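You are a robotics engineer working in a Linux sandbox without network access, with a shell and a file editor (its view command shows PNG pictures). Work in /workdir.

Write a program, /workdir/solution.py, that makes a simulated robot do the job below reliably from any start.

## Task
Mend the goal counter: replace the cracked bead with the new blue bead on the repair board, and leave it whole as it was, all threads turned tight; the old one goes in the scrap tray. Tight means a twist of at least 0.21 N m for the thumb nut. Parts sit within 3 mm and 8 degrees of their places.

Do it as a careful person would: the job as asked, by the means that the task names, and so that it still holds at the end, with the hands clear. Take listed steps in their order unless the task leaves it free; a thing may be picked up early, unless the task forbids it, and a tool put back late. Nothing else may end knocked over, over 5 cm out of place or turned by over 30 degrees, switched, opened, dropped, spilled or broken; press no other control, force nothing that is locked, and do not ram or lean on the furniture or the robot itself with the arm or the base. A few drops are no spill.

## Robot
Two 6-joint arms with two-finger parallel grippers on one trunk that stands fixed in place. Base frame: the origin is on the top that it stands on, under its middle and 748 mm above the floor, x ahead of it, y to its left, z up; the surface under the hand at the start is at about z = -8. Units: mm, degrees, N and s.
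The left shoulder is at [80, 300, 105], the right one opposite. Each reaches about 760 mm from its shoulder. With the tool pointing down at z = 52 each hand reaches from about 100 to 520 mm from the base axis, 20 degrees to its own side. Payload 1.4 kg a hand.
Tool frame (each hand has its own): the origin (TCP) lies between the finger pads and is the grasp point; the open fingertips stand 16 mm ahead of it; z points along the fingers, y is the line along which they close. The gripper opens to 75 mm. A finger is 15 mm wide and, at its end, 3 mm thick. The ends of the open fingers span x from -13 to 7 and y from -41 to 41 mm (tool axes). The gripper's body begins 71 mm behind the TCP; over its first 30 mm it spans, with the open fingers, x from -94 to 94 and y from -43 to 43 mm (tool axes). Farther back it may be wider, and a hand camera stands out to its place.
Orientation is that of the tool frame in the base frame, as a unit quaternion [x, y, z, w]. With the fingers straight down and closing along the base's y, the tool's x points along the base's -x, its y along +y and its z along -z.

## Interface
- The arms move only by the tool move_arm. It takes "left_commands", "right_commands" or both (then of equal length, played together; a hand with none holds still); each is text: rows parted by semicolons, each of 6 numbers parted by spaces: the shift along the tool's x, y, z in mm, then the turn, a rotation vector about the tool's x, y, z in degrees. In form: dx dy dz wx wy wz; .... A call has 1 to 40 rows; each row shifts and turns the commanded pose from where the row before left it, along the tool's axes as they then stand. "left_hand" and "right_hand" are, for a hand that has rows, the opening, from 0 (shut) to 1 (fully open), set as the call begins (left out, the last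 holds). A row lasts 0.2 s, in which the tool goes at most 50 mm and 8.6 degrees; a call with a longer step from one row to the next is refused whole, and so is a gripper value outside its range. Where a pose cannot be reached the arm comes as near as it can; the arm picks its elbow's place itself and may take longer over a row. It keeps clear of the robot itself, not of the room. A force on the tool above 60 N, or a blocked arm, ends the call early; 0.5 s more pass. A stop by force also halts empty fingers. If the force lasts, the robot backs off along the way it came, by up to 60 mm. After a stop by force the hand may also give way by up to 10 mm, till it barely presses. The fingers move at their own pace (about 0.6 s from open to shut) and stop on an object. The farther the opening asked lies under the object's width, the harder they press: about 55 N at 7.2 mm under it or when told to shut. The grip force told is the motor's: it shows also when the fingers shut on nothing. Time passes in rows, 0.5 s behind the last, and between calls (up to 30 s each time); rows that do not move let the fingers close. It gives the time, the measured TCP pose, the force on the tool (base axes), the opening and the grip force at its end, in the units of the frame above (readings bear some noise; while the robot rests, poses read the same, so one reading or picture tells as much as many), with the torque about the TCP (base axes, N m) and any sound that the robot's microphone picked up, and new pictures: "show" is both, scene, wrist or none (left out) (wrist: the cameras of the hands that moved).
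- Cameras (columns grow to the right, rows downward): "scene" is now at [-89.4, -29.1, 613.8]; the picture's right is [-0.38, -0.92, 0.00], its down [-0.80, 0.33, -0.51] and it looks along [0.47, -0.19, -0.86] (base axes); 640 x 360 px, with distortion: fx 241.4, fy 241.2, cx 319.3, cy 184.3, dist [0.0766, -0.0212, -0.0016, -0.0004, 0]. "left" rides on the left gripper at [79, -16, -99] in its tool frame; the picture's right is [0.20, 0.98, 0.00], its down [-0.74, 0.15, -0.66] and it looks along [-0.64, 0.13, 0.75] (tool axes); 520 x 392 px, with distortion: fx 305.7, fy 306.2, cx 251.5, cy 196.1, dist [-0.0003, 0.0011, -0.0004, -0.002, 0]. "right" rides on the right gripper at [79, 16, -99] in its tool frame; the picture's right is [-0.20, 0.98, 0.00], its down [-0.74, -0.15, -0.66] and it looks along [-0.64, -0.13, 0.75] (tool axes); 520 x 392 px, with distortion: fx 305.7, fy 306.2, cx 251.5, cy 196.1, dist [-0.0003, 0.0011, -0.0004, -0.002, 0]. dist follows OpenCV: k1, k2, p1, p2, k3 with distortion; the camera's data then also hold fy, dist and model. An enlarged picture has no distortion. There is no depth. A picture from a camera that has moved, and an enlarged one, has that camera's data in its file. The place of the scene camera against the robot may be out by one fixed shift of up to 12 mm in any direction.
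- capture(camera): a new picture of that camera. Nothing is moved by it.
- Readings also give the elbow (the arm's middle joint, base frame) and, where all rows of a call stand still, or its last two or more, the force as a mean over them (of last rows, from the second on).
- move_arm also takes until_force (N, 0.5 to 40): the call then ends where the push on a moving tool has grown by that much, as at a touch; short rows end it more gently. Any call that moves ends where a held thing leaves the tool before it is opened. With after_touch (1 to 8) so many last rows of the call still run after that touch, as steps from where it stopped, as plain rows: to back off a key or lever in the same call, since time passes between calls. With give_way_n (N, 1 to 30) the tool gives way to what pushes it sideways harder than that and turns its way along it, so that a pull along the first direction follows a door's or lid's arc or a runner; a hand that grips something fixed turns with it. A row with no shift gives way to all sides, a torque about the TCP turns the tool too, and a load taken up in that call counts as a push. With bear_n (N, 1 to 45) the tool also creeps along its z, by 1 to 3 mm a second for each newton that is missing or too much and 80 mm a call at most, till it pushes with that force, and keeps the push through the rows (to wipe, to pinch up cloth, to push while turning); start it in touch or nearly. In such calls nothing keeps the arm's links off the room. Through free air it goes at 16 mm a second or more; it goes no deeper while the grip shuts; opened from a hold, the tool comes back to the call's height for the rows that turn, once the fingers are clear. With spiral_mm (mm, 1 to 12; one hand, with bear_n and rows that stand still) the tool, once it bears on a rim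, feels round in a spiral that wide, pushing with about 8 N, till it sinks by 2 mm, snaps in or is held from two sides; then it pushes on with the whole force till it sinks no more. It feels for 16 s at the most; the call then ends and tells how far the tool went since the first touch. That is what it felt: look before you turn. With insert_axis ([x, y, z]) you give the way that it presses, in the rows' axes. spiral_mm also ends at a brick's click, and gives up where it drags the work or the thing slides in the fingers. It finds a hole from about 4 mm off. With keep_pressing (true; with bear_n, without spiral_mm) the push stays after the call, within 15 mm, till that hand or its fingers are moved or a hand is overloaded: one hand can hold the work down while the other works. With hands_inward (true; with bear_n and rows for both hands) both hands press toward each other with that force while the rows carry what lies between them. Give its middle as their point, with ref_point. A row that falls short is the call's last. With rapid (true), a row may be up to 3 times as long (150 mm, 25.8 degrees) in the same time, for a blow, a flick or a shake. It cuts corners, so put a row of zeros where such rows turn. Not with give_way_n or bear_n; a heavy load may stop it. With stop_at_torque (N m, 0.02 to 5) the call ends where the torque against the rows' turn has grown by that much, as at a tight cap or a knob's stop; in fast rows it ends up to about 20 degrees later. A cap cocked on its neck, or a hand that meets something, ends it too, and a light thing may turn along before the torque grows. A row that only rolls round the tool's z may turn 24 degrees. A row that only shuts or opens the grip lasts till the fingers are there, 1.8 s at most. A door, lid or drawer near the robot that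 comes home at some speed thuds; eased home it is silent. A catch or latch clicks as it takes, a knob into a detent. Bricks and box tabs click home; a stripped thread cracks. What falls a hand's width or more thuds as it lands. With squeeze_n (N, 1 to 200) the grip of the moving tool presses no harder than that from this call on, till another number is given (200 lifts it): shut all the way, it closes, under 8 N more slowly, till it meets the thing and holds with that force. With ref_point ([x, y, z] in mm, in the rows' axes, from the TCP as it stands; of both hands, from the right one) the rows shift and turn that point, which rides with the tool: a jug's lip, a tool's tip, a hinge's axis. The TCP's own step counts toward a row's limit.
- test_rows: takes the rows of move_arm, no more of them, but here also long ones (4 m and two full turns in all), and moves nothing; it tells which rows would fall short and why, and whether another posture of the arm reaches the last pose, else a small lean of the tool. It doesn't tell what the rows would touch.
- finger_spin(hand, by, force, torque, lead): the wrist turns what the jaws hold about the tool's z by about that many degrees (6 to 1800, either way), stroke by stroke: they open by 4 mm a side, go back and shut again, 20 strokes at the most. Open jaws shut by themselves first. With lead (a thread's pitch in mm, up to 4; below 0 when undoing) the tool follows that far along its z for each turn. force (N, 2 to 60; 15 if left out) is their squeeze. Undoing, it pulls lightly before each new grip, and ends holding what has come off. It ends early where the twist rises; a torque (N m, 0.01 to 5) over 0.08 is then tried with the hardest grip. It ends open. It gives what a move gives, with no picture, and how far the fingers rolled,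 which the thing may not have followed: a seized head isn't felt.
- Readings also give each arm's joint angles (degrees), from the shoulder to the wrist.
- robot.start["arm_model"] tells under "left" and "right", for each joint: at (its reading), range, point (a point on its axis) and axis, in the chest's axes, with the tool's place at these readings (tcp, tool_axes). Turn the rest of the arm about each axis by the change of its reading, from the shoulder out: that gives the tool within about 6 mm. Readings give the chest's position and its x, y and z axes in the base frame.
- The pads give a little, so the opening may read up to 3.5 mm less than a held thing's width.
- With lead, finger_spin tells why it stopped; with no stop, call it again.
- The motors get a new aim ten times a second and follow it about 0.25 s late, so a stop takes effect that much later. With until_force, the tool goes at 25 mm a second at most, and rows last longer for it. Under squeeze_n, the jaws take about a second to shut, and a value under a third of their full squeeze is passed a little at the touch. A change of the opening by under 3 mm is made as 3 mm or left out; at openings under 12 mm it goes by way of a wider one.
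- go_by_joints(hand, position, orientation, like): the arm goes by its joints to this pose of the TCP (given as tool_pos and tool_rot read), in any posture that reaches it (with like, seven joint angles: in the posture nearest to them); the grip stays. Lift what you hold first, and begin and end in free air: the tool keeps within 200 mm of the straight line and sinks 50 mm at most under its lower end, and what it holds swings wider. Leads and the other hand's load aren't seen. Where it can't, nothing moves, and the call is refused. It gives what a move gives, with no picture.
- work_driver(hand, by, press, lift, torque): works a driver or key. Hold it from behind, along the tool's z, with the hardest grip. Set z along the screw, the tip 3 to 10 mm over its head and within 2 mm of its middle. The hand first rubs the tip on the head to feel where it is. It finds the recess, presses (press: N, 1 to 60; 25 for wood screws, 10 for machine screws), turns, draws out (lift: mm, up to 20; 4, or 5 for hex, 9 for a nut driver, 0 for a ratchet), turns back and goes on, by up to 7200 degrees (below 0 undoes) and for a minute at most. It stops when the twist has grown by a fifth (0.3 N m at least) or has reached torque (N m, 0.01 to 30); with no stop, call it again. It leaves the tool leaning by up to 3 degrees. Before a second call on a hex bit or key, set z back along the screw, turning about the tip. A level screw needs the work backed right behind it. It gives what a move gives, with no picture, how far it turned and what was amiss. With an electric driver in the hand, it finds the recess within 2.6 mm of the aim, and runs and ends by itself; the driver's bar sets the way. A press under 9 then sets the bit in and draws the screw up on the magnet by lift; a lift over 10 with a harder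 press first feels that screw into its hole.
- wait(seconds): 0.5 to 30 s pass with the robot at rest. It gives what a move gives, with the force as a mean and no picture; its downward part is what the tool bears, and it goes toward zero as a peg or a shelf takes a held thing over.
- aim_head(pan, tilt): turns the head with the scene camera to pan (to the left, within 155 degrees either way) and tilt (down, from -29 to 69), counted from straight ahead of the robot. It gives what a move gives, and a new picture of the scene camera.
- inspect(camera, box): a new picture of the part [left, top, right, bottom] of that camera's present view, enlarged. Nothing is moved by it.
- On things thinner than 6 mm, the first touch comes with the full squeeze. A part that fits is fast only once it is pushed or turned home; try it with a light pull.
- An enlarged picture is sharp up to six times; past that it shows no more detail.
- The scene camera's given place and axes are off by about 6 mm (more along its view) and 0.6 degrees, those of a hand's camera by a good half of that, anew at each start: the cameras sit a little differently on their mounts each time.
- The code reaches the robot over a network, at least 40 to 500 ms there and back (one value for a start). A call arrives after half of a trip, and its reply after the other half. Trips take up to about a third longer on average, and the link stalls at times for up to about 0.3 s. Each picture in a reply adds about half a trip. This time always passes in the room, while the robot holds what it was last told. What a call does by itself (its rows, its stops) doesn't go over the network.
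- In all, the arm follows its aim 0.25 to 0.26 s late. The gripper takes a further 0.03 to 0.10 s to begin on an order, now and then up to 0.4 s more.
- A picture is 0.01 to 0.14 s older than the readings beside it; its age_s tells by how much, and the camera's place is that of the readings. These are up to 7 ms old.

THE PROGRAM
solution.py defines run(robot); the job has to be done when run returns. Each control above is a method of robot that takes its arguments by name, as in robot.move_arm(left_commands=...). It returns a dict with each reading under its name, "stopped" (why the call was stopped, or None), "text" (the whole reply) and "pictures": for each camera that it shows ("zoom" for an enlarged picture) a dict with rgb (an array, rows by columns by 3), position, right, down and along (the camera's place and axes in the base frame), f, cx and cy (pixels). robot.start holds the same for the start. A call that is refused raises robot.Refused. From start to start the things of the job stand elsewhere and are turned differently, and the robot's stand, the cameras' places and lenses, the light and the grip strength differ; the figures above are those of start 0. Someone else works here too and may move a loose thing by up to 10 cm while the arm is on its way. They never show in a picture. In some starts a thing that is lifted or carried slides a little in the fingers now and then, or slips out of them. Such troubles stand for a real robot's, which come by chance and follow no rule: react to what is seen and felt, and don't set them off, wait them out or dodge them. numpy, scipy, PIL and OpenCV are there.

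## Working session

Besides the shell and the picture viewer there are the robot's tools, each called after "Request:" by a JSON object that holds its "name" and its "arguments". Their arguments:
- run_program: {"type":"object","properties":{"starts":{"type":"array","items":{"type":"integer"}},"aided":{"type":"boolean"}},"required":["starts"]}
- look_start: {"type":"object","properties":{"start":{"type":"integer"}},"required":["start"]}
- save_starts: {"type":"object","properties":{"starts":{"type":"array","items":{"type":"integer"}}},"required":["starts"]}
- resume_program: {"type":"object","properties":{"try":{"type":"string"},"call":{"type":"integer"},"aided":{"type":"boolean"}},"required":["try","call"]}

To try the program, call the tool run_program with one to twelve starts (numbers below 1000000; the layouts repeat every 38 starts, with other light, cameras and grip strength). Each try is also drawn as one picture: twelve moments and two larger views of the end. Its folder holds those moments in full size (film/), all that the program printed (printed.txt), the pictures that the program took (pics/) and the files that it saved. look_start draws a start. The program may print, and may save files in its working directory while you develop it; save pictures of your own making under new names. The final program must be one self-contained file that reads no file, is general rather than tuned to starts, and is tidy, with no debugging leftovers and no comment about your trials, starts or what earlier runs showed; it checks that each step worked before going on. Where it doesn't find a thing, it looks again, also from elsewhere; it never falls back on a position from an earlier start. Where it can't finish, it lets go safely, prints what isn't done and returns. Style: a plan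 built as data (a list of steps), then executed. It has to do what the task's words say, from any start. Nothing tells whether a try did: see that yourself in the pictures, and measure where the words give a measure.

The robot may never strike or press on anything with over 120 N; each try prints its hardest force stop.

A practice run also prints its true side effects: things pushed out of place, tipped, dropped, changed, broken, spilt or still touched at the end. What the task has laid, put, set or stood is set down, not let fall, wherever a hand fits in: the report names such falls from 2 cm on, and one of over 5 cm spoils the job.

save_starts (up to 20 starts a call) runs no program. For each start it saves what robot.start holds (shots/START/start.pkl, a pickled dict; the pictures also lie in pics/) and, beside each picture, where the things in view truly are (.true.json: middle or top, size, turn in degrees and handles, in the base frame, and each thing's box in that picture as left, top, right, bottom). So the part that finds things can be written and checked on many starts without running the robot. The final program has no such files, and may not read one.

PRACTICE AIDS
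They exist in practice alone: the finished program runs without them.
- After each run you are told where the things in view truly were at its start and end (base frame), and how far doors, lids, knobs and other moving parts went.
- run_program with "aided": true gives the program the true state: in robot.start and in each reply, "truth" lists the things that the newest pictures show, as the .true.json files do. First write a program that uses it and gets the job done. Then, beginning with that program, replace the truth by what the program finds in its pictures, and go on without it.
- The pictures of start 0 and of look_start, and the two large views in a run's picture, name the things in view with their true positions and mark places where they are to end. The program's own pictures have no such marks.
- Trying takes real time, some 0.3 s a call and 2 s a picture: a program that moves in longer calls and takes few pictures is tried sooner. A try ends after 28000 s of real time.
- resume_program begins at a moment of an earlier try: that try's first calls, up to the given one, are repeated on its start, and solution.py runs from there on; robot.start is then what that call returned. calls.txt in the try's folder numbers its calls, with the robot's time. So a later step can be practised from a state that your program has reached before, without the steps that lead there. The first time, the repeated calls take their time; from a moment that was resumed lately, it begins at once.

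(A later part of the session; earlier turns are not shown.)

```bash
cd /workdir && cat src/c_models.py src/d_arm.py
```

```text
# ---------------------------------------------------------------- what the things look like
# Sizes are nominal: all but the tray's and the gripper's are multiplied by the scale that is seen.

STACK_FOOT, ROD_TOP, PIN_TOP, NUT_SEAT, STUD_TOP = 22.0, 130.0, 143.5, 143.85, 158.0
PIN_Y, PITCH, THREAD_TURNS = 29.0, 1.0, 6.3
TRAY_HALF, TRAY_FLOOR, TRAY_RIM, NEST_TOP, TABLE = 48.0, 4.0, 21.0, 20.0, -9.0
FULL_OPENING, FULL_SQUEEZE = 75.0, 200
CUBE = block(*[(-1, 1)] * 3)
FINGER_CORNER = np.array([6.0, 0.0, 14.4])

# A part's origin is the foot of its bore. It is pinched at y = middle, with the fingers' corner pinch high.
Kind = namedtuple("Kind", "shape height width length middle pinch squeeze")
BEAD = Kind(Shape().lathe([(10.4, 0), (13, 2.5), (13, 11.5), (10.4, 14)]).ring(5.75, 14, n=24),
            14, 26, 26, 0, 2.8, 25)
BUMPER = Kind(Shape().lathe([(10.8, 0.3), (10.8, 8.7)]).ring(5.75, 9, n=24), 9, 22, 22, 0, 2.0, 8)
BRACKET = Kind(Shape().box((-19.8, 19.8), (-17.7, 36.7), (0, 13.85)).ring(3.5, 13.85, n=12)
               .ring(3.5, 13.85, (0, PIN_Y), n=12), 14, 40, 55, 9.5, 3.0, 30)
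NUT = Kind(Shape().lathe([(7.6, 0), (7.6, 4.3)], m=2).lathe([(15, 4.3), (15, 12.95)], n=48).ring(3.3, 12.95, n=16),
           13, 30, 30, 0, 3.8, 30)

NEST = Shape().box((-37.8, 37.8), (-35.6, 51.8), (0, NEST_TOP))
FRAME = (Shape().box((-20.3, 20.3), (-18.5, 33), (0, 22.2)).box((-11.5, 11.5), (24, 33.75), (22.2, ROD_TOP), (8, 4, 36))
         .lathe([(5, STACK_FOOT), (5, ROD_TOP)], n=16, m=40).lathe([(3, ROD_TOP), (3, STUD_TOP - 1)], n=12, m=16)
         .lathe([(3, ROD_TOP), (3, PIN_TOP - 1)], (0, PIN_Y), n=12, m=6))
PEGS = Shape()
for peg in product((-100, -170), (-70, 0, 70)):
    PEGS.lathe([(4, 0), (4, 10.5)], peg, n=8, m=3)
BOARD = Shape().box((-230, 230), (-150, 150), (TABLE, 0), (40, 26, 0))
TRAY = Shape().box((-TRAY_HALF, TRAY_HALF), (-TRAY_HALF, TRAY_HALF), (0, TRAY_RIM), (20, 20, 0))


def finger_outline(width):
    shape = Shape()
    for side in (1, -1):
        far = [(5.8, 0, 14.4), (-5.05, 0, 14.4), (-17.9, 0.1, 0.5), (-54.6, 2.6, -40)]
        near = [(5.8, 0, 14.4), (5.8, 2.83, 14.4), (6.1, 7.48, -12.75), (6, 24, -52)]
        for corners, counts in ((far, (6, 8, 24)), (near, (2, 16, 20))):
            corners = [(x, side * (width / 2 + y), z) for x, y, z in corners]
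            for a, b, n in zip(corners, corners[1:], counts):
                shape.line(a, b, n)
    return shape


def gripper(width):
    """The fingers, their carriages, the gripper's body and the wrist as solids in the tool frame."""
    shape = Shape().solid(block((-94, 8), (-48, 48), (-70, -260))).solid(block((-84, 8), (-48, 48), (-62, -70)))
    cuts = [(14.4, -5, 3), (0.5, -18, 5.5), (-13, -30, 7.5), (-52, -66, 24), (-70, -82, 24)]
    for side, run in product((1, -1), (cuts[:3], cuts[2:])):
        shape.solid([(x, side * (width / 2 + y), z) for z, far, thick in run for x in (far, 6) for y in (0, thick)])
    return shape


def gripper_and_camera(width, mount):
    lens = apply(mount, (0, 0, -12))
    return gripper(width).solid(lens + 22 * CUBE).solid(np.vstack([lens + 12 * CUBE, block((0,), (-15, 15), (-100, -150))]))


# ---------------------------------------------------------------- the arm

class Chain:
    """The arm's kinematics, by the joint readings."""

    JOINTS = [0, 1, 3, 4, 5, 6]

    def __init__(self, start, side):
        model = start["arm_model"][side]
        chest = pose(np.array(start["chest axes"], float).T, start["chest position"])
        at, self.limits, points, axes = (np.array(model[key], float)[self.JOINTS]
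                                         for key in ("at", "range", "point", "axis"))
        self.zero, self.points, self.axes = at, apply(chest, points), unit(axes @ chest[:3, :3].T)
        self.end = chest @ pose(turn(turn_of(np.array(model["tool_axes"]).T)), model["tcp"])

    def links(self, q):
        """The tool's pose, and a point on each joint's axis with that axis."""
        R, p, points, axes = np.eye(3), np.zeros(3), [], []
        for point, axis, bend in zip(self.points, self.axes, turn(self.axes * (q - self.zero)[:, None])):
            points.append(R @ point + p)
            axes.append(R @ axis)
            R = R @ bend
            p = points[-1] - R @ point
        return pose(R, p) @ self.end, np.array(points), np.array(axes)

    def forward(self, q):
        return self.links(q)[0]

    def jacobian(self, q):
        """The tool's pose, and its step along its own axes for a degree of each joint."""
        T, points, axes = self.links(q)
        return T, np.vstack([(np.radians(np.cross(axes, T[:3, 3] - points)) @ T[:3, :3]).T, (axes @ T[:3, :3]).T])

    def spare(self, q):
        return min((q - self.limits[:, 0]).min(), (self.limits[:, 1] - q).min())

    def inverse(self, goal, q):
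        weights = np.array([1, 1, 1, 3, 3, 3])
        for _ in range(25):
            T, J = self.jacobian(q)
            gap, J = weights * step_of(inv(T) @ goal), weights[:, None] * J
            if abs(gap).max() < 0.01:
                return q
            change = np.linalg.solve(J.T @ J + 1e-3 * np.eye(6), J.T @ gap)
            q = q + change * min(1, 25 / abs(change).max())
        return None


class Arm:
    """A soft arm with sticky joints: each joint is aimed past its goal by its sag and its friction."""

    BACKLASH = np.array([0.15, 0.02, 0.02, 0.02, 0.07, 0.03])
    STIFFNESS = np.radians([80, 80, 80, 10, 10, 10])

    def __init__(self, robot, side):
        self.robot, self.side, self.chain = robot, side, Chain(robot.start, side)
        self.take(robot.start)
        self.aim = pose(attitude(*5 * np.round(np.array(yaw_tilt(self.read_pose)) / 5)), self.read_pose[:3, 3])
        self.drag = np.c_[np.zeros(6), [0.45, 0.75, 0.7, 0.7, 0.65, 0.6]]
        self.drag_doubt = np.tile(np.diag([0.35, 0.2]) ** 2, (6, 1, 1))
        self.lag, self.rows_added, self.berth = np.zeros(6), 0, 5.0
        self.shut, self.load_width = False, 0.0
        self.full_view = View(robot.start["pictures"][side])
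        self.told_mount = inv(self.read_pose) @ self.full_view.T

    def read(self, name):
        return np.array(self.reply[self.side + "_" + name], float)

    def take(self, reply):
        """Keep a reply; the rounded joint readings are sharpened by the tool's pose."""
        self.reply = reply
        self.width = float(self.read("width"))
        self.read_pose = pose(Rotation.from_quat(self.read("tool_rot")).as_matrix(), self.read("tool_pos"))
        q = self.read("joint angles")[Chain.JOINTS]
        T, J = self.chain.jacobian(q)
        self.q = q + np.linalg.solve(J.T @ J + 0.5 * np.eye(6), J.T @ step_of(inv(T) @ self.read_pose))

    def anchor(self, after_rows=0):
        """Set the commanded pose outright: rows only add to it, and their small errors add up too."""
        if self.rows_added >= after_rows:
            goal = self.read_pose
            self.take(self.robot.go_by_joints(hand=self.side, position=self.read("tool_pos").tolist(),
                                              orientation=self.read("tool_rot").tolist(),
                                              like=self.read("joint angles").tolist()))
            self.aim, self.rows_added = goal, 0

    def commands(self, rows):
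        return {self.side + "_commands": "; ".join(" ".join("%.4f" % v for v in row) for row in rows)}

    def clears_itself(self, path, last):
        """Ask the robot whether the last so many joint readings of a path keep a berth from its body."""
        poses, foot = [self.chain.forward(q) for q in path[-40:]], self.chain.points[0][:2]
        if all(np.linalg.norm(T[:2, 3] - foot) > 300 and np.linalg.norm(T[:2, 3]) > 200 for T in poses[-last:]):
            return True
        poses = [shift(*self.berth * unit(foot - T[:2, 3]), -self.berth / 2) @ T for T in poses]
        rows = [step_of(inv(a) @ b) for a, b in zip([self.aim] + poses, poses)]
        short = re.search(r"(\d+) \(row", self.robot.test_rows(**self.commands(rows))["text"])
        return not short or int(short[1]) <= len(rows) - last

    def send(self, aims, rest, opening=None, fingers_first=False, **options):
        """Command joint aims, one a row, then rest for some rows."""
        rows = [np.zeros(6)] * 3 * fingers_first
        for goal in map(self.chain.forward, aims):
            whole, origin = step_of(inv(self.aim) @ goal), self.aim
            n = int(max(np.linalg.norm(whole[:3]) / 48, np.linalg.norm(whole[3:]) / 8.4)) + 1
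            for i in range(n):
                last, self.aim = self.aim, blend(origin, goal, (i + 1) / n)
                rows.append(step_of(inv(last) @ self.aim))
        rows += [np.zeros(6)] * rest
        self.rows_added += len(rows)
        if opening is not None:
            options[self.side + "_hand"] = float(np.clip(opening / FULL_OPENING, 0, 1))
            self.shut, self.load_width = opening == 0, 0.0
        for i in range(0, len(rows), 40):
            self.take(self.robot.move_arm(**self.commands(rows[i:i + 40]), **options))
            reason = self.reply["stopped"] or "out of reach" * ("out of reach" in self.reply["text"])
            self.berth += 3 * ("would meet" in self.reply["text"])
            if reason:
                self.aim = self.read_pose
                self.anchor()
            if self.width < self.load_width or "left the tool" in reason:
                self.load_width = 0.0
                raise Slip("it slipped out of the fingers")
            if reason:
                raise Trouble("the arm stopped: %s" % reason)

    def open(self, opening):
        """Open the fingers while the joints go slack."""
        self.send([self.q + self.drag[:, 0]], 5, opening)

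    def grip(self, squeeze):
        """Shut the fingers while the joints go slack. A light grip shuts slowly."""
        self.send([self.q + self.drag[:, 0]], 5 if squeeze > 8 else 12, 0, squeeze_n=squeeze)

    def follow(self, path, free=True, rest=4, press=0.0, **options):
        """Go through joint readings, pressing down by so many N. In free air, the miss teaches the drag."""
        path = np.array(path)
        steps = np.diff(np.vstack([self.q, path]), axis=0)
        ways = np.sign(steps) * (abs(steps).sum(0) > 0.04)
        tool, points, axes = self.chain.links(self.q)
        levers = np.cross(axes, points - tool[:3, 3])[:, 2] / 1000
        aims = path + self.drag[:, 0] + self.drag[:, 1] * ways + np.outer(press, levers / self.STIFFNESS)
        self.send(aims, rest, **options)
        self.drag_doubt += np.diag([1, 0.3]) * 0.0005 * (1 + abs(steps).sum())
        last_run = (abs(steps) * np.cumprod((ways == ways[-1])[::-1], axis=0)[::-1]).sum(0)
        last_run = np.maximum(abs(ways[-1]) * last_run + ways[-1] * (self.q - path[-1]), 0)
        self.lag = np.clip(self.lag + ways[-1] * last_run, -self.BACKLASH, self.BACKLASH)
        for j in np.flatnonzero(free * (last_run > 0.12)):
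            h, doubt = np.array([1, ways[-1, j]]), self.drag_doubt[j]
            gain = doubt @ h / (h @ doubt @ h + 0.12 ** 2)
            self.drag[j] += gain * np.clip(aims[-1, j] - self.q[j] - h @ self.drag[j], -0.8, 0.8)
            doubt -= np.outer(gain, h @ doubt)
        self.drag = self.drag.clip([-1.5, 0.2], [1.5, 1.6])

    def rise(self):
        """Lift the hand straight up, tipping it outward as the wrist demands, and draw it in."""
        start, foot = self.read_pose, self.chain.points[0]
        out = bearing(start[:3, 3] - foot)
        lifted = pose(turn(turn([0, 0, out]) @ [0, -30, 0]) @ start[:3, :3], (*start[:2, 3], 245))
        drawn_in = pose(attitude(out, 40), (*(foot + turn([0, 0, out]) @ [260, 0, 0])[:2], 290))
        path = [self.q]
        for a, b in ((start, lifted), (lifted, drawn_in)):
            for t in eased(7):
                q = self.chain.inverse(blend(a, b, t), path[-1])
                if q is None:
                    raise Trouble("the arm can't rise")
                path.append(q.clip(*(self.chain.limits + [2.5, -2.5]).T))
        self.follow(path[1:], free=False)
        self.anchor()
```

```bash
cd /workdir && cat src/e_hand.py src/f_bench.py
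```

```text
# ---------------------------------------------------------------- the working hand

class Hand:
    """The working arm and its camera, in the board frame.

    A Kalman filter learns from every look at the counter: the board's pose, the zero errors of the
    joints, their passing errors, the gripper's seat on the wrist, and the size of the things.
    """

    BOARD, ZERO, PASSING, SEAT, SCALE = np.s_[0:6], np.s_[6:12], np.s_[12:18], np.s_[18:24], 24
    PASSING_ERROR = np.array([0.07, 0.05, 0.05, 0.08, 0.08, 0.15])
    FIRST_DOUBT = np.diag(np.r_[13, 13, 9, 0.5, 0.5, 2.5, 1.5, 1, 1, 3, 2, 2, PASSING_ERROR, 1, 1, 1.5, 0.3, 0.3, 0.3, 0.03] ** 2)

    def __init__(self, arm, board, scale):
        self.arm, self.robot, self.board, self.scale = arm, arm.robot, board, scale
        self.zero, self.passing, self.seat = np.zeros(6), np.zeros(6), np.eye(4)
        self.doubt, self.seen_from = self.FIRST_DOUBT, arm.q
        self.mount, self.fingers_seen = arm.told_mount, False

    def at(self, q):
        return inv(self.board) @ self.arm.chain.forward(q + self.zero + self.passing) @ self.seat

    @property
    def tool(self):
        return self.at(self.arm.q - self.arm.lag)

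    def joints(self, T, q=None):
        """The joint readings that put the tool at T; None where it can't be had."""
        error = self.zero + self.passing
        q = self.arm.chain.inverse(self.board @ T @ inv(self.seat), (self.arm.q if q is None else q) + error)
        return None if q is None or self.arm.chain.spare(q - error) < 3.5 else q - error

    def joints_tipped(self, T, q=None):
        """As joints, but with the fingers tipped outward as far as the wrist demands."""
        across = turn([0, 0, self.outward(T[:3, 3])]) @ [0, -1, 0]
        for angle in (0, 1, 2, 4, 6, 9, 12, 16, 20, 25, 30, 36, 42):
            found = self.joints(pose(turn(angle * across) @ T[:3, :3], T[:3, 3]), q)
            if found is not None:
                return found
        return None

    @property
    def foot(self):
        return apply(inv(self.board), self.arm.chain.points[0])

    def outward(self, point):
        return bearing(np.array(point[:2]) - self.foot[:2])

    # seeing

    def lose_board(self):
        """The board may have been moved on the table."""
        self.doubt = self.doubt + np.diag(np.r_[12, 12, 0.5, 0, 0, 3, np.zeros(19)] ** 2)

    def start_over(self, board):
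        self.board, self.doubt = board, self.FIRST_DOUBT

    def find_fingers(self):
        """Measure where the camera sits against the fingertips."""
        side = self.arm.side
        view = View(self.robot.capture(camera=side)["pictures"][side])
        fit = view.fit_widely(finger_outline(self.arm.width), inv(self.arm.told_mount), np.diag([3, 3, 3, 0.2, 0.2, 0.2]))
        if fit.quality > 0.45:
            self.mount, self.fingers_seen = inv(fit.T), True

    def look(self, points=None):
        """A picture of the hand's camera, enlarged to the given points."""
        side, camera = self.arm.side, self.tool @ self.mount
        if points is None:
            view = View(self.robot.capture(camera=side)["pictures"][side])
        else:
            box = self.arm.full_view.frame(apply(inv(camera), points), 0.25)
            view = View(self.robot.inspect(camera=side, box=box)["pictures"]["zoom"])
        view.T, view.screens = camera, [(gripper(self.arm.width), inv(self.mount), 1.0)]
        return view

    def locate(self, view, shape):
        """Fit a shape that stands at the origin, and learn from it if it fits."""
        kept = np.exp(-abs(self.arm.q - self.seen_from).sum() / 30 - 0.1)
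        fade = np.r_[np.ones(12), [kept] * 6, np.ones(7)]
        drift = np.r_[0.2, 0.2, 0.03, 0.02, 0.02, 0.3, np.zeros(19)]
        drift[self.PASSING] = self.PASSING_ERROR * np.sqrt(1 - kept ** 2)
        self.doubt = self.doubt * np.outer(fade, fade) + np.diag(drift ** 2)
        self.passing, self.seen_from = kept * self.passing, self.arm.q
        tool, root = self.tool, np.linalg.cholesky(self.doubt)
        view.T = tool @ self.mount
        by_joints = -carry_steps(tool) @ self.arm.chain.jacobian(self.arm.q + self.zero)[1]
        effect = np.c_[np.eye(6), by_joints, by_joints, -carry_steps(tool), np.r_[view.T[:3, 3], 0, 0, 0]]
        slack = effect @ root
        fit = (view.fit_widely if np.linalg.norm(slack[:3]) > 5 else view.fit)(shape, inv(view.T), slack)
        if fit.quality < 0.15 or fit.count < 60:
            return False
        change = root @ fit.ways
        self.board, self.seat = self.board @ step(change[self.BOARD]), self.seat @ step(change[self.SEAT])
        self.zero, self.passing = self.zero + change[self.ZERO], self.passing + change[self.PASSING]
        self.scale *= 1 + change[self.SCALE]
        self.doubt = root @ np.linalg.solve(np.eye(25) + 0.25 * fit.weight, root.T) + np.diag((0.03 * change) ** 2)
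        view.T = self.tool @ self.mount
        return True

    # moving

    def trace(self, poses):
        path = [self.arm.q]
        for T in poses:
            path.append(self.joints_tipped(T, path[-1]))
            if path[-1] is None:
                raise Trouble("the arm can't get there")
        path = np.array(path[1:])
        return path + self.arm.BACKLASH * np.sign(np.diff(np.vstack([self.arm.q - self.arm.lag, path]), axis=0))

    def glide(self, goal, pace=10, free=True, rest=4):
        """Go straight to a pose, at about pace mm a row."""
        start = self.tool
        gap = step_of(inv(start) @ goal)
        length = np.hypot(np.linalg.norm(gap[:3]), 4 * np.linalg.norm(gap[3:])) / pace
        self.arm.follow(self.trace([blend(start, goal, t) for t in eased(length)]), free, rest)
        if free and np.linalg.norm((self.tool - goal)[:3, 3]) > 11:
            raise Trouble("something holds the hand up")

    def lift(self, height, **options):
        self.glide(shift(z=height) @ self.tool, **options)

    def wiggle(self, goal, radius, sway):
        """Circle level round a pose and sway round the rod, pressing down lightly at first, then harder."""
        t = np.linspace(0, 1, 29)[1:]
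        circle = radius * np.minimum(0.3 + t, 6 * (1 - t)) * np.exp(8j * np.pi * t)
        poses = [shift(c.real, c.imag) @ spin(yaw) @ goal for c, yaw in zip(circle, sway * np.sin(5 * np.pi * t))]
        self.arm.follow(self.trace(poses), free=False, rest=2, press=0.3 + 3 * t ** 1.5)

    def trim(self, goal, within, tries=8):
        """Nudge a few joints at a time, till the fingertips are within so many mm (level, upright) of goal."""
        allowed, extra = np.array([within[0], within[0], within[1], 1.2, 1.2, 1.0]), np.zeros(6)
        for _ in range(tries):
            tool = self.tool
            to_tip = carry_steps(shift(*-apply(tool, (0, 0, 12))) @ tool) / allowed[:, None]
            gap = to_tip @ step_of(inv(tool) @ goal)
            if max(np.hypot(*gap[:2]), *abs(gap[2:])) < 1:
                return True
            J, before, choices = to_tip @ self.arm.chain.jacobian(self.arm.q + self.zero)[1], self.arm.q, []
            for used in list(product((0, 1), repeat=6))[1:]:
                change = np.linalg.lstsq(J * used, gap, rcond=None)[0] * used
                choices.append((((gap - J @ change) ** 2).sum() + ((0.07 * J * used) ** 2).sum(), change))
            change = min(choices, key=lambda choice: choice[0])[1]
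            way = np.sign(change)
            change += way * (self.arm.BACKLASH + extra) - abs(way) * self.arm.lag
            self.arm.follow([before + change])
            extra = np.where(way * (self.arm.q - before) < 0.04, extra + 0.1 * abs(way), 0)
        return False


# ---------------------------------------------------------------- the things on the bench

class Part:
    """where is rod (rise above its seat), board or tray (T in the board frame), hand (T in the tool frame) or lost."""

    def __init__(self, name, kind, paint, seat=None):
        self.name, self.kind, self.paint, self.seat = name, kind, paint, seat
        self.where, self.rise, self.T = "lost" if seat is None else "rod", 0.0, None
        self.span, self.missed_at = kind.width, []

    def lose(self):
        """The part is to be looked for elsewhere than where it was thought to lie."""
        self.where = "lost"
        self.missed_at.append(apply(self.T, (0, self.kind.middle, self.kind.height / 2)))


# Whether a colour may be that paint, beside the colour of the ground round it.
PAINTS = {
    "blue": lambda own, ground: blueness(own) > 0.2,
    "faded": lambda own, ground: own[2] > 0.8 * own[0],
    "white": lambda own, ground: blueness(own) < 0.2 and own[2] > 1.15 * ground[2],
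    "black": lambda own, ground: blueness(own) < 0.2 and own[0] < 0.7 * ground[0],
    "brass": lambda own, ground: own[2] < 0.65 * own[0],
}


class Bench:
    """What is known of the things, and the looks that keep it true."""

    def __init__(self, robot):
        self.robot, self.hand, self.head, self.scene_view, self.tray = robot, None, None, None, None
        self.arms = [Arm(robot, side) for side in ("left", "right")]
        self.beads = [Part("blue bead", BEAD, "blue", STACK_FOOT + BUMPER.height + i * BEAD.height) for i in range(5)]
        self.nut, self.new_bead, self.cracked = Part("thumb nut", NUT, "brass", NUT_SEAT), Part("new bead", BEAD, "blue"), None
        self.parts = [Part("lower bumper", BUMPER, "black", STACK_FOOT), *self.beads,
                      Part("bumper", BUMPER, "black", self.beads[-1].seat + BEAD.height),
                      Part("end bracket", BRACKET, "black", ROD_TOP), self.nut, self.new_bead]

    @property
    def scale(self):
        return self.hand.scale if self.hand else 1.0

    @property
    def held(self):
        return next((part for part in self.parts if part.where == "hand"), None)

    def shape(self, part):
        return Shape().add(part.kind.shape, self.scale)

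    def place(self, part):
        if part.where == "rod":
            return shift(z=part.seat * self.scale + part.rise)
        return self.hand.tool @ part.T if part.where == "hand" else part.T

    def middle(self, part, T=None):
        centre = self.scale * np.array([0, part.kind.middle, part.kind.height / 2])
        return apply(self.place(part) if T is None else T, centre)

    def floor(self, point):
        """The height of what a loose part lies on at that point."""
        x, y = point[:2] / self.scale
        if abs(x) < 38 and abs(y - 8) < 44:
            return NEST_TOP * self.scale
        in_tray = self.tray is not None and abs(apply(inv(self.tray), point)[:2]).max() < TRAY_HALF
        return TRAY_FLOOR * in_tray + TABLE * self.scale * (abs(x) > 230 or abs(y) > 150)

    def ledge(self, part):
        """The height under the stud's top at which a part can catch on its way down the rod."""
        return self.scale * (PIN_TOP if part.kind is BRACKET else ROD_TOP)

    def counter(self, but=None):
        shape = Shape().add(FRAME, self.scale)
        for part in self.parts:
            if part.where == "rod" and part is not but:
                shape.add(part.kind.shape, self.scale, self.place(part))
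        return shape

    def fixtures(self, but=None):
        return self.counter(but).add(NEST, self.scale).add(PEGS, self.scale)

    def obstacles(self, but=None):
        """Points on everything that the hand has to keep clear of."""
        shape = self.fixtures(but)
        if self.tray is not None:
            shape.add(TRAY, 1.04, self.tray)
        for part in self.parts:
            if part.where in ("board", "tray") and part is not but:
                shape.add(part.kind.shape, self.scale, part.T)
        points = shape.edges(np.array([0, -1000.0, 0]))[0]
        return points[np.unique(points // 5, axis=0, return_index=True)[1]]

    # the head's camera

    def head_zoom(self, points):
        """An enlarged picture round points that are given in the camera's frame."""
        box = self.scene_view.frame(points, 1 / 6)
        return View(self.robot.inspect(camera="scene", box=box)["pictures"]["zoom"])

    def find_counter(self):
        """Try the counter's shape on the blue spots in view, and put the nearer arm to work."""
        for pan in (None, 30, -25, 5, 55):
            reply = self.robot.capture(camera="scene") if pan is None else self.robot.aim_head(pan=pan, tilt=52)
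            view = self.scene_view = View(reply["pictures"]["scene"])
            eye, blue = view.T[:3, 3], cv2.GaussianBlur(blueness(view.rgb), (0, 0), 2)
            rays = [view.T[:3, :3] @ view.ray(uv)
                    for uv in peaks(blue - cv2.GaussianBlur(blue, (0, 0), 7).clip(-0.1), 25, 0.1)]
            spots = [(eye + ray * (60 - eye[2]) / ray[2]) * [1, 1, 0] for ray in rays if ray[2] < 0]
            for spot in [p for p in spots if 100 < p[0] < 550 and abs(p[1]) < 700][:5]:
                zoom = self.head_zoom(apply(inv(view.T), spot + block((-70, 70), (-70, 70), (0, 170))))
                guesses = [(inv(zoom.T) @ pose(turn([0, 0, yaw]), eye + (spot - eye) / size), np.zeros(6))
                           for yaw in range(-180, 1, 12) for size in (0.94, 1, 1.06)]
                fit = zoom.fit_best(self.fixtures(), guesses, np.diag([15, 15, 15, 0.4, 0.4, 5]))
                if fit.quality > 0.22 and fit.count > 200:
                    return self.take_board(zoom.T, fit.T)
        raise Trouble("the counter is not to be seen")

    def take_board(self, camera, seen):
        """The board lies about level with the robot's foot, which tells its size from its distance."""
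        self.head = inv(pose(seen[:3, :3], seen[:3, 3] / self.scale))
        if self.hand:
            self.hand.start_over(camera @ seen)
            return
        scale = (4 - camera[2, 3]) / (camera[2, :3] @ seen[:3, 3])
        board = camera @ pose(seen[:3, :3], scale * seen[:3, 3])
        arm = min(self.arms, key=lambda arm: np.linalg.norm(arm.chain.points[0] - apply(board, (-40, 0, 0))))
        self.hand = Hand(arm, board, scale)

    def arms_shape(self):
        """Both arms as rough solids in the base frame."""
        shape = Shape()
        for arm in self.arms:
            tool, joints, _ = arm.chain.links(arm.q)
            shape.add(gripper_and_camera(arm.width, arm.told_mount), T=tool)
            for a, b in zip(joints, joints[1:]):
                shape.solid(np.vstack([a + 25 * CUBE, b + 25 * CUBE]))
        return shape

    def head_views(self):
        """Enlarged pictures that cover the board and the table round it."""
        camera = pose(self.head[:3, :3], self.scale * self.head[:3, 3])
        for x, y in ((-130, -40), (130, -40), (-130, 130), (130, 130), (-130, -210), (130, -210), (-350, 0), (350, 0)):
            view = self.head_zoom(apply(inv(camera), block((x - 120, x + 120), (y - 95, y + 95), (0,))))
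            view.T, view.screens = camera, [(self.arms_shape(), inv(view.T), 10)]
            yield view

    # the hand's camera

    def look(self, points=None):
        view = self.hand.look(points)
        if self.held:
            self.see_held(view)
        return view

    def see_held(self, view):
        """Measure how the part sits in the fingers; from then on it hides what lies behind it."""
        part, mount, shape = self.held, self.hand.mount, self.shape(self.held)
        slack = np.diag([0.5, 1.5, 1.5, 3, 0.5, 0.5 if part.kind is BRACKET else 0])
        if part.span > part.kind.width:
            slack = slack[[1, 0, 2, 4, 3, 5]]
        fit = view.behind(self.counter(), inv(view.T), 0).fit(shape, inv(mount) @ part.T, slack)
        if fit.quality > 0.15:
            part.T = mount @ fit.T
        view.screens.append((shape, inv(mount) @ part.T, 1.0))

    def see_counter(self, lowest=0.0, but=None):
        """Look at the counter from that height up, and set the hand's whereabouts by it."""
        foot = block((-40, 40), (-38, 54), (0, 20)) if lowest == 0 else block((-20, 20), (-20, 37), (lowest,))
        view = self.look(self.scale * np.vstack([foot, block((-22, 22), (-20, 37), (190 if self.held else 165,))]))
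        if not self.get_bearings(view, but):
            self.hand.lose_board()
            view = self.look()
            if not self.get_bearings(view, but):
                self.head = None
                raise Trouble("the counter is not as it should be")
        return view

    def see_lean(self):
        """The counter stands loosely in its nest; if it has rocked to another stand, it has to be found anew."""
        view, shape = self.look(self.scale * block((-30, 30), (-28, 45), (10, 165))), self.counter()
        upright = view.fit(shape, inv(view.T), np.diag([0.7, 0.7, 0.7, 0.1, 0.1, 1]))
        rocked = view.fit_widely(shape, inv(view.T), np.diag([1.5, 1.5, 1.5, 1.8, 1.8, 1.5]))
        moved = apply(view.T @ rocked.T, (0, 0, STUD_TOP))[:2]
        if rocked.quality > upright.quality - 0.02 and np.linalg.norm(moved) > 3.5:
            self.head = None
            raise Trouble("the counter has shifted in its nest")

    def get_bearings(self, view, but=None):
        """Set the hand's whereabouts by what the view shows of the board and the counter, but for one part."""
        rest = view if but is None else view.behind(self.shape(but), inv(view.T) @ self.place(but), 1.5)
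        found = self.hand.locate(rest, self.fixtures(but).add(BOARD, self.scale))
        view.T = self.hand.tool @ self.hand.mount
        return found

    def see_on_rod(self, view, part, caught=False):
        """Measure how high a part sits over its seat; caught, if it may have stuck on its ledge."""
        view, shape = view.behind(self.counter(part), inv(view.T), -0.3), self.shape(part)
        fit = view.fit(shape, inv(view.T) @ self.place(part), np.diag([0.3, 0.3, 1.2, 0.3, 0.3, 0.5]))
        if caught:
            high = view.fit(shape, inv(view.T) @ shift(z=self.ledge(part)), np.diag([1.5, 1.5, 1, 4, 4, 3]))
            fit = high if high.quality > max(0.3, fit.quality) and high.count > 40 else fit
        if fit.quality > 0.15:
            part.rise = (view.T @ fit.T)[2, 3] - part.seat * self.scale
        return fit.quality > 0.15

    def frame_lift(self, z, risen):
        """How far the counter has come up out of its nest along with a part that was taken at height z."""
        view = self.look(block((-24, 24), (-22, 40), (z - 45, max(z + 35, 140))))
        guesses = [(inv(view.T) @ shift(z=share * risen), np.zeros(6)) for share in (0, 0.5, 1)]
        fit = view.fit_best(self.counter(), guesses, np.diag([0.7, 0.7, 1.5, 0.4, 0.4, 0.5]))
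        return (view.T @ fit.T)[2, 3]

    def see_lying(self, part, slack):
        """Measure anew where a loose part lies, within a few times slack of where it was."""
        view = self.look()
        self.get_bearings(view)
        guess = shift(z=self.floor(self.middle(part)) - part.T[2, 3]) @ part.T
        ways = np.diag([slack, slack, 1.0, 0.3, 0.3, 3 if part.kind is BRACKET else 0])
        fit = view.behind(self.fixtures(), inv(view.T), 1).fit_widely(self.shape(part), inv(view.T) @ guess, ways, 8)
        if fit.quality < 0.2 or not self.painted(view, part, fit.T):
            part.lose()
            self.spot_part(view, part)
            raise Trouble("the %s is not where it was" % part.name)
        part.T, part.missed_at = view.T @ fit.T, []

    # looking for things

    def painted(self, view, part, T):
        ring = np.exp(2j * np.pi * np.arange(16) / 16) * part.kind.width / 2
        own, ground = (np.median(view.colours(apply(T, self.scale * np.c_[r * ring.real, r * ring.imag, [z] * 16])), axis=0)
                       for r, z in ((0.7, 0.85 * part.kind.height), (2.2, 0)))
        return PAINTS[part.paint](own, ground)

    def ground(self, view, z):
        """The view as a map from above, 3 mm a cell: the cells' places, their colours, and which are seen."""
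        places = np.dstack([*np.meshgrid(np.arange(-480, 480, 3.0), np.arange(-330, 220, 3.0)), np.full((184, 320), z)])
        points = apply(inv(view.T), places)
        return places, view.colours(points), view.shows(points.reshape(-1, 3)).reshape(places.shape[:2])

    def spot_part(self, view, part):
        """Try a lost part's shape on the patches that stand out from the ground."""
        view = view.behind(self.fixtures(), inv(view.T), 1)
        places, colours, seen = self.ground(view, 0.6 * part.kind.height)
        seen &= (places[..., 1] < 170) & (np.linalg.norm(places - view.T[:3, 3], axis=2) < 4.5 * view.T[2, 3])
        odd = np.linalg.norm(colours - cv2.medianBlur(colours.astype(np.uint8), 31), axis=2).clip(0, 90) * seen
        size = part.kind.width / 9
        odd = cv2.GaussianBlur(odd, (0, 0), size) - cv2.GaussianBlur(odd, (0, 0), 2.5 * size)
        others = [self.middle(other) for other in self.parts if other.where in ("board", "tray")] + part.missed_at
        yaws, found = range(0, 360, 15) if part.kind is BRACKET else [0], []
        for column, row in peaks(odd * seen, 9, 4)[:10]:
            place = places[row, column]
            sight = place - view.T[:3, 3]
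            spot = place * [1, 1, 0] + sight / sight[2] * self.floor(place)
            guesses = [(inv(view.T) @ pose(turn([0, 0, yaw]), spot) @ shift(y=-part.kind.middle), np.zeros(6)) for yaw in yaws]
            fit = view.fit_best(self.shape(part), guesses, np.diag([6, 6, 1.5, 0.3, 0.3, 6 * (len(yaws) > 1)]))
            apart = all(np.linalg.norm(self.middle(part, view.T @ fit.T) - other) > 18 for other in others)
            if fit.quality > 0.3 and fit.count > 40 and apart and self.painted(view, part, fit.T):
                found.append(fit)
        if found:
            part.where, part.T = "board", view.T @ max(found, key=lambda fit: fit.quality).T
        return bool(found)

    def spot_tray(self, view, least=0.52):
        """The tray is a square that is red both at the board's height and at its rim's, with no red round it."""
        view = view.behind(self.fixtures(), inv(view.T), 1)
        maps = [self.ground(view, z) for z in (1, TRAY_RIM - 1)]
        red = np.min([seen * np.sign(redness(colours) - 0.2) for _, colours, seen in maps], axis=0)
        cells, found = 3.0 * np.dstack(np.meshgrid(*[np.arange(-32, 33)] * 2)), []
        for yaw in range(0, 90, 5):
            out = abs(cells @ turn([0, 0, yaw])[:2, :2]).max(2) - TRAY_HALF
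            square, border = out < 0, abs(out - 12) < 6
            score = cv2.filter2D(red, -1, square / square.sum()) - cv2.filter2D(red.clip(0), -1, border / border.sum())
            found.append((score.max(), yaw, *maps[0][0][np.unravel_index(score.argmax(), score.shape)][:2]))
        score, yaw, x, y = max(found)
        if score > least:
            self.tray = shift(x, y) @ spin(yaw)
        return score > least
```

```bash
cd /workdir && cat src/g_planner.py src/i_plan.py
```

```text
# ---------------------------------------------------------------- where the hand can go

class Planner:
    """Finds poses and ways that keep the hand clear of the things, the leaflet and the robot."""

    def __init__(self, bench, opening, but=None):
        self.bench, self.hand, self.points = bench, bench.hand, bench.obstacles(but)
        self.lens, self.body = apply(self.hand.mount, (0, 0, -12)), gripper_and_camera(opening, self.hand.mount)

    def room(self, q, load=None):
        """The least gap between the hand, with its load, and anything else."""
        tool = self.hand.at(q)
        local = apply(inv(tool), self.points)
        gaps = [(faces[:, :3] @ local.T + faces[:, 3:]).max(0).min() for faces in self.body.solids + (load or [])]
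        flange, (_, shoulder, elbow, *_), _ = self.hand.arm.chain.links(q)
        lens, corners = apply(flange, self.lens), apply(tool, block((-94, 100), (-60, 60), (-70,)))
        return min(*gaps, apply(tool, self.lens)[2] - 28, segment_gap(lens, shoulder * [1, 1, 0], shoulder) - 80,
                   segment_gap(lens, shoulder, elbow) - 75, (160 + 0.3 * corners[:, 2] - corners[:, 1]).min())

    def best(self, options, least, ample):
        """Of options (cost, poses, answer), the answer whose poses are all in reach, cheap and roomy."""
        arm, queue = self.hand.arm, sorted((option[0], index, []) for index, option in enumerate(options))
        while queue:
            cost, index, path = heapq.heappop(queue)
            _, poses, answer = options[index]
            if path:
                if arm.clears_itself([*np.linspace(arm.q, path[0], 8)[1:-1], *path], len(path)):
                    return answer
                continue
            q, room = None, ample
            for T in poses:
                q = self.hand.joints(T, q)
                room = -np.inf if q is None or arm.chain.spare(q) < 5.5 else min(room, self.room(q))
                if room < least:
                    break
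                path.append(q)
            else:
                heapq.heappush(queue, (cost + ample - room, index, path))
        return None

    def route(self, goal):
        """Joint readings, one a row, that lead to a pose: directly, or over the things."""
        hand, held, end = self.hand, self.bench.held, self.hand.joints(goal)
        if end is None:
            raise Trouble("the arm can't get there")
        load = Shape().add(held.kind.shape, hand.scale, held.T).solids if held else None
        enough, routes = min(14, self.room(hand.arm.q, load) - 1, self.room(end, load) - 1), []
        for wider, height in product((0, 0.35), (0, 80, 130, STUD_TOP * hand.scale + 40, STUD_TOP * hand.scale + 80)):
            vias = [hand.joints_tipped(shift(*wider * T[:2, 3], height - T[2, 3]) @ T)
                    for T in (hand.tool, goal) if T[2, 3] < height - 5]
            stops = np.array([hand.arm.q, *(q for q in vias if q is not None), end])
            gaps = [step_of(inv(hand.at(a)) @ hand.at(b)) for a, b in zip(stops, stops[1:])]
            way = np.cumsum([0] + [max(np.linalg.norm(gap[:3]) / 36, np.linalg.norm(gap[3:]) / 7, 0.01) for gap in gaps])
            fine, rows = (np.array([np.interp(shares * way[-1], way, joint) for joint in stops.T]).T
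                          for shares in (np.linspace(0, 1, int(3 * way[-1]) + 3), eased(way[-1])))
            room = min(self.room(q, load) for q in fine)
            if room >= min(enough, 4):
                routes.append((hand.arm.clears_itself(rows, max(1, len(rows) - 3)), room, rows))
                if routes[-1][0] and room >= enough:
                    break
        if not routes:
            raise Trouble("there is no free way")
        return max(routes, key=lambda route: route[:2])[2]


# ---------------------------------------------------------------- the plan

Step = namedtuple("Step", "title skill parts", defaults=[()])
ATTEMPTS = 8


def survey_plan(bench):
    return [Step("raise the arms", Job.raise_arms),
            Step("find the counter", Job.find_counter),
            Step("learn where the hand is", Job.learn_hand),
            Step("tell the beads apart", Job.read_beads),
            Step("stand back", Job.stand_back),
            Step("find the scrap tray", Job.find_tray),
            Step("find the new bead", Job.find, [bench.new_bead])]


def repair_plan(bench):
    nut = bench.nut
    above = [part for part in bench.parts if part.seat > bench.cracked.seat and part is not nut]
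    return [Step("loosen the thumb nut", Job.loosen, [nut]),
            Step("take off the thumb nut", Job.set_aside, [nut]),
            *(Step("take off the " + part.name, Job.set_aside, [part]) for part in reversed(above)),
            Step("put the cracked bead in the scrap tray", Job.scrap, [bench.cracked]),
            *(Step("put on the " + part.name, Job.put_on, [part]) for part in [bench.new_bead, *above]),
            Step("run the thumb nut down", Job.screw_on, [nut]),
            Step("tighten the thumb nut", Job.tighten, [nut]),
            Step("look the counter over", Job.check_counter),
            Step("take the hand away", Job.stand_back)]


def execute(job, plan):
    """Do the steps in order, each till it has worked; tells whether all did."""
    for index, todo in enumerate(plan):
        for attempt in range(ATTEMPTS):
            try:
                if attempt:
                    job.regroup()
                todo.skill(job, *todo.parts)
                break
            except (Trouble, job.bench.robot.Refused) as trouble:
                print("Trying to %s: %s." % (todo.title, trouble))
        else:
            job.give_up()
            print("Not done: %s." % "; ".join(left.title for left in plan[index:]))
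            return False
    return True


def run(robot):
    job = Job(robot)
    if not execute(job, survey_plan(job.bench)):
        print("The counter is not mended.")
    elif execute(job, repair_plan(job.bench)):
        print("The counter is mended.")
```

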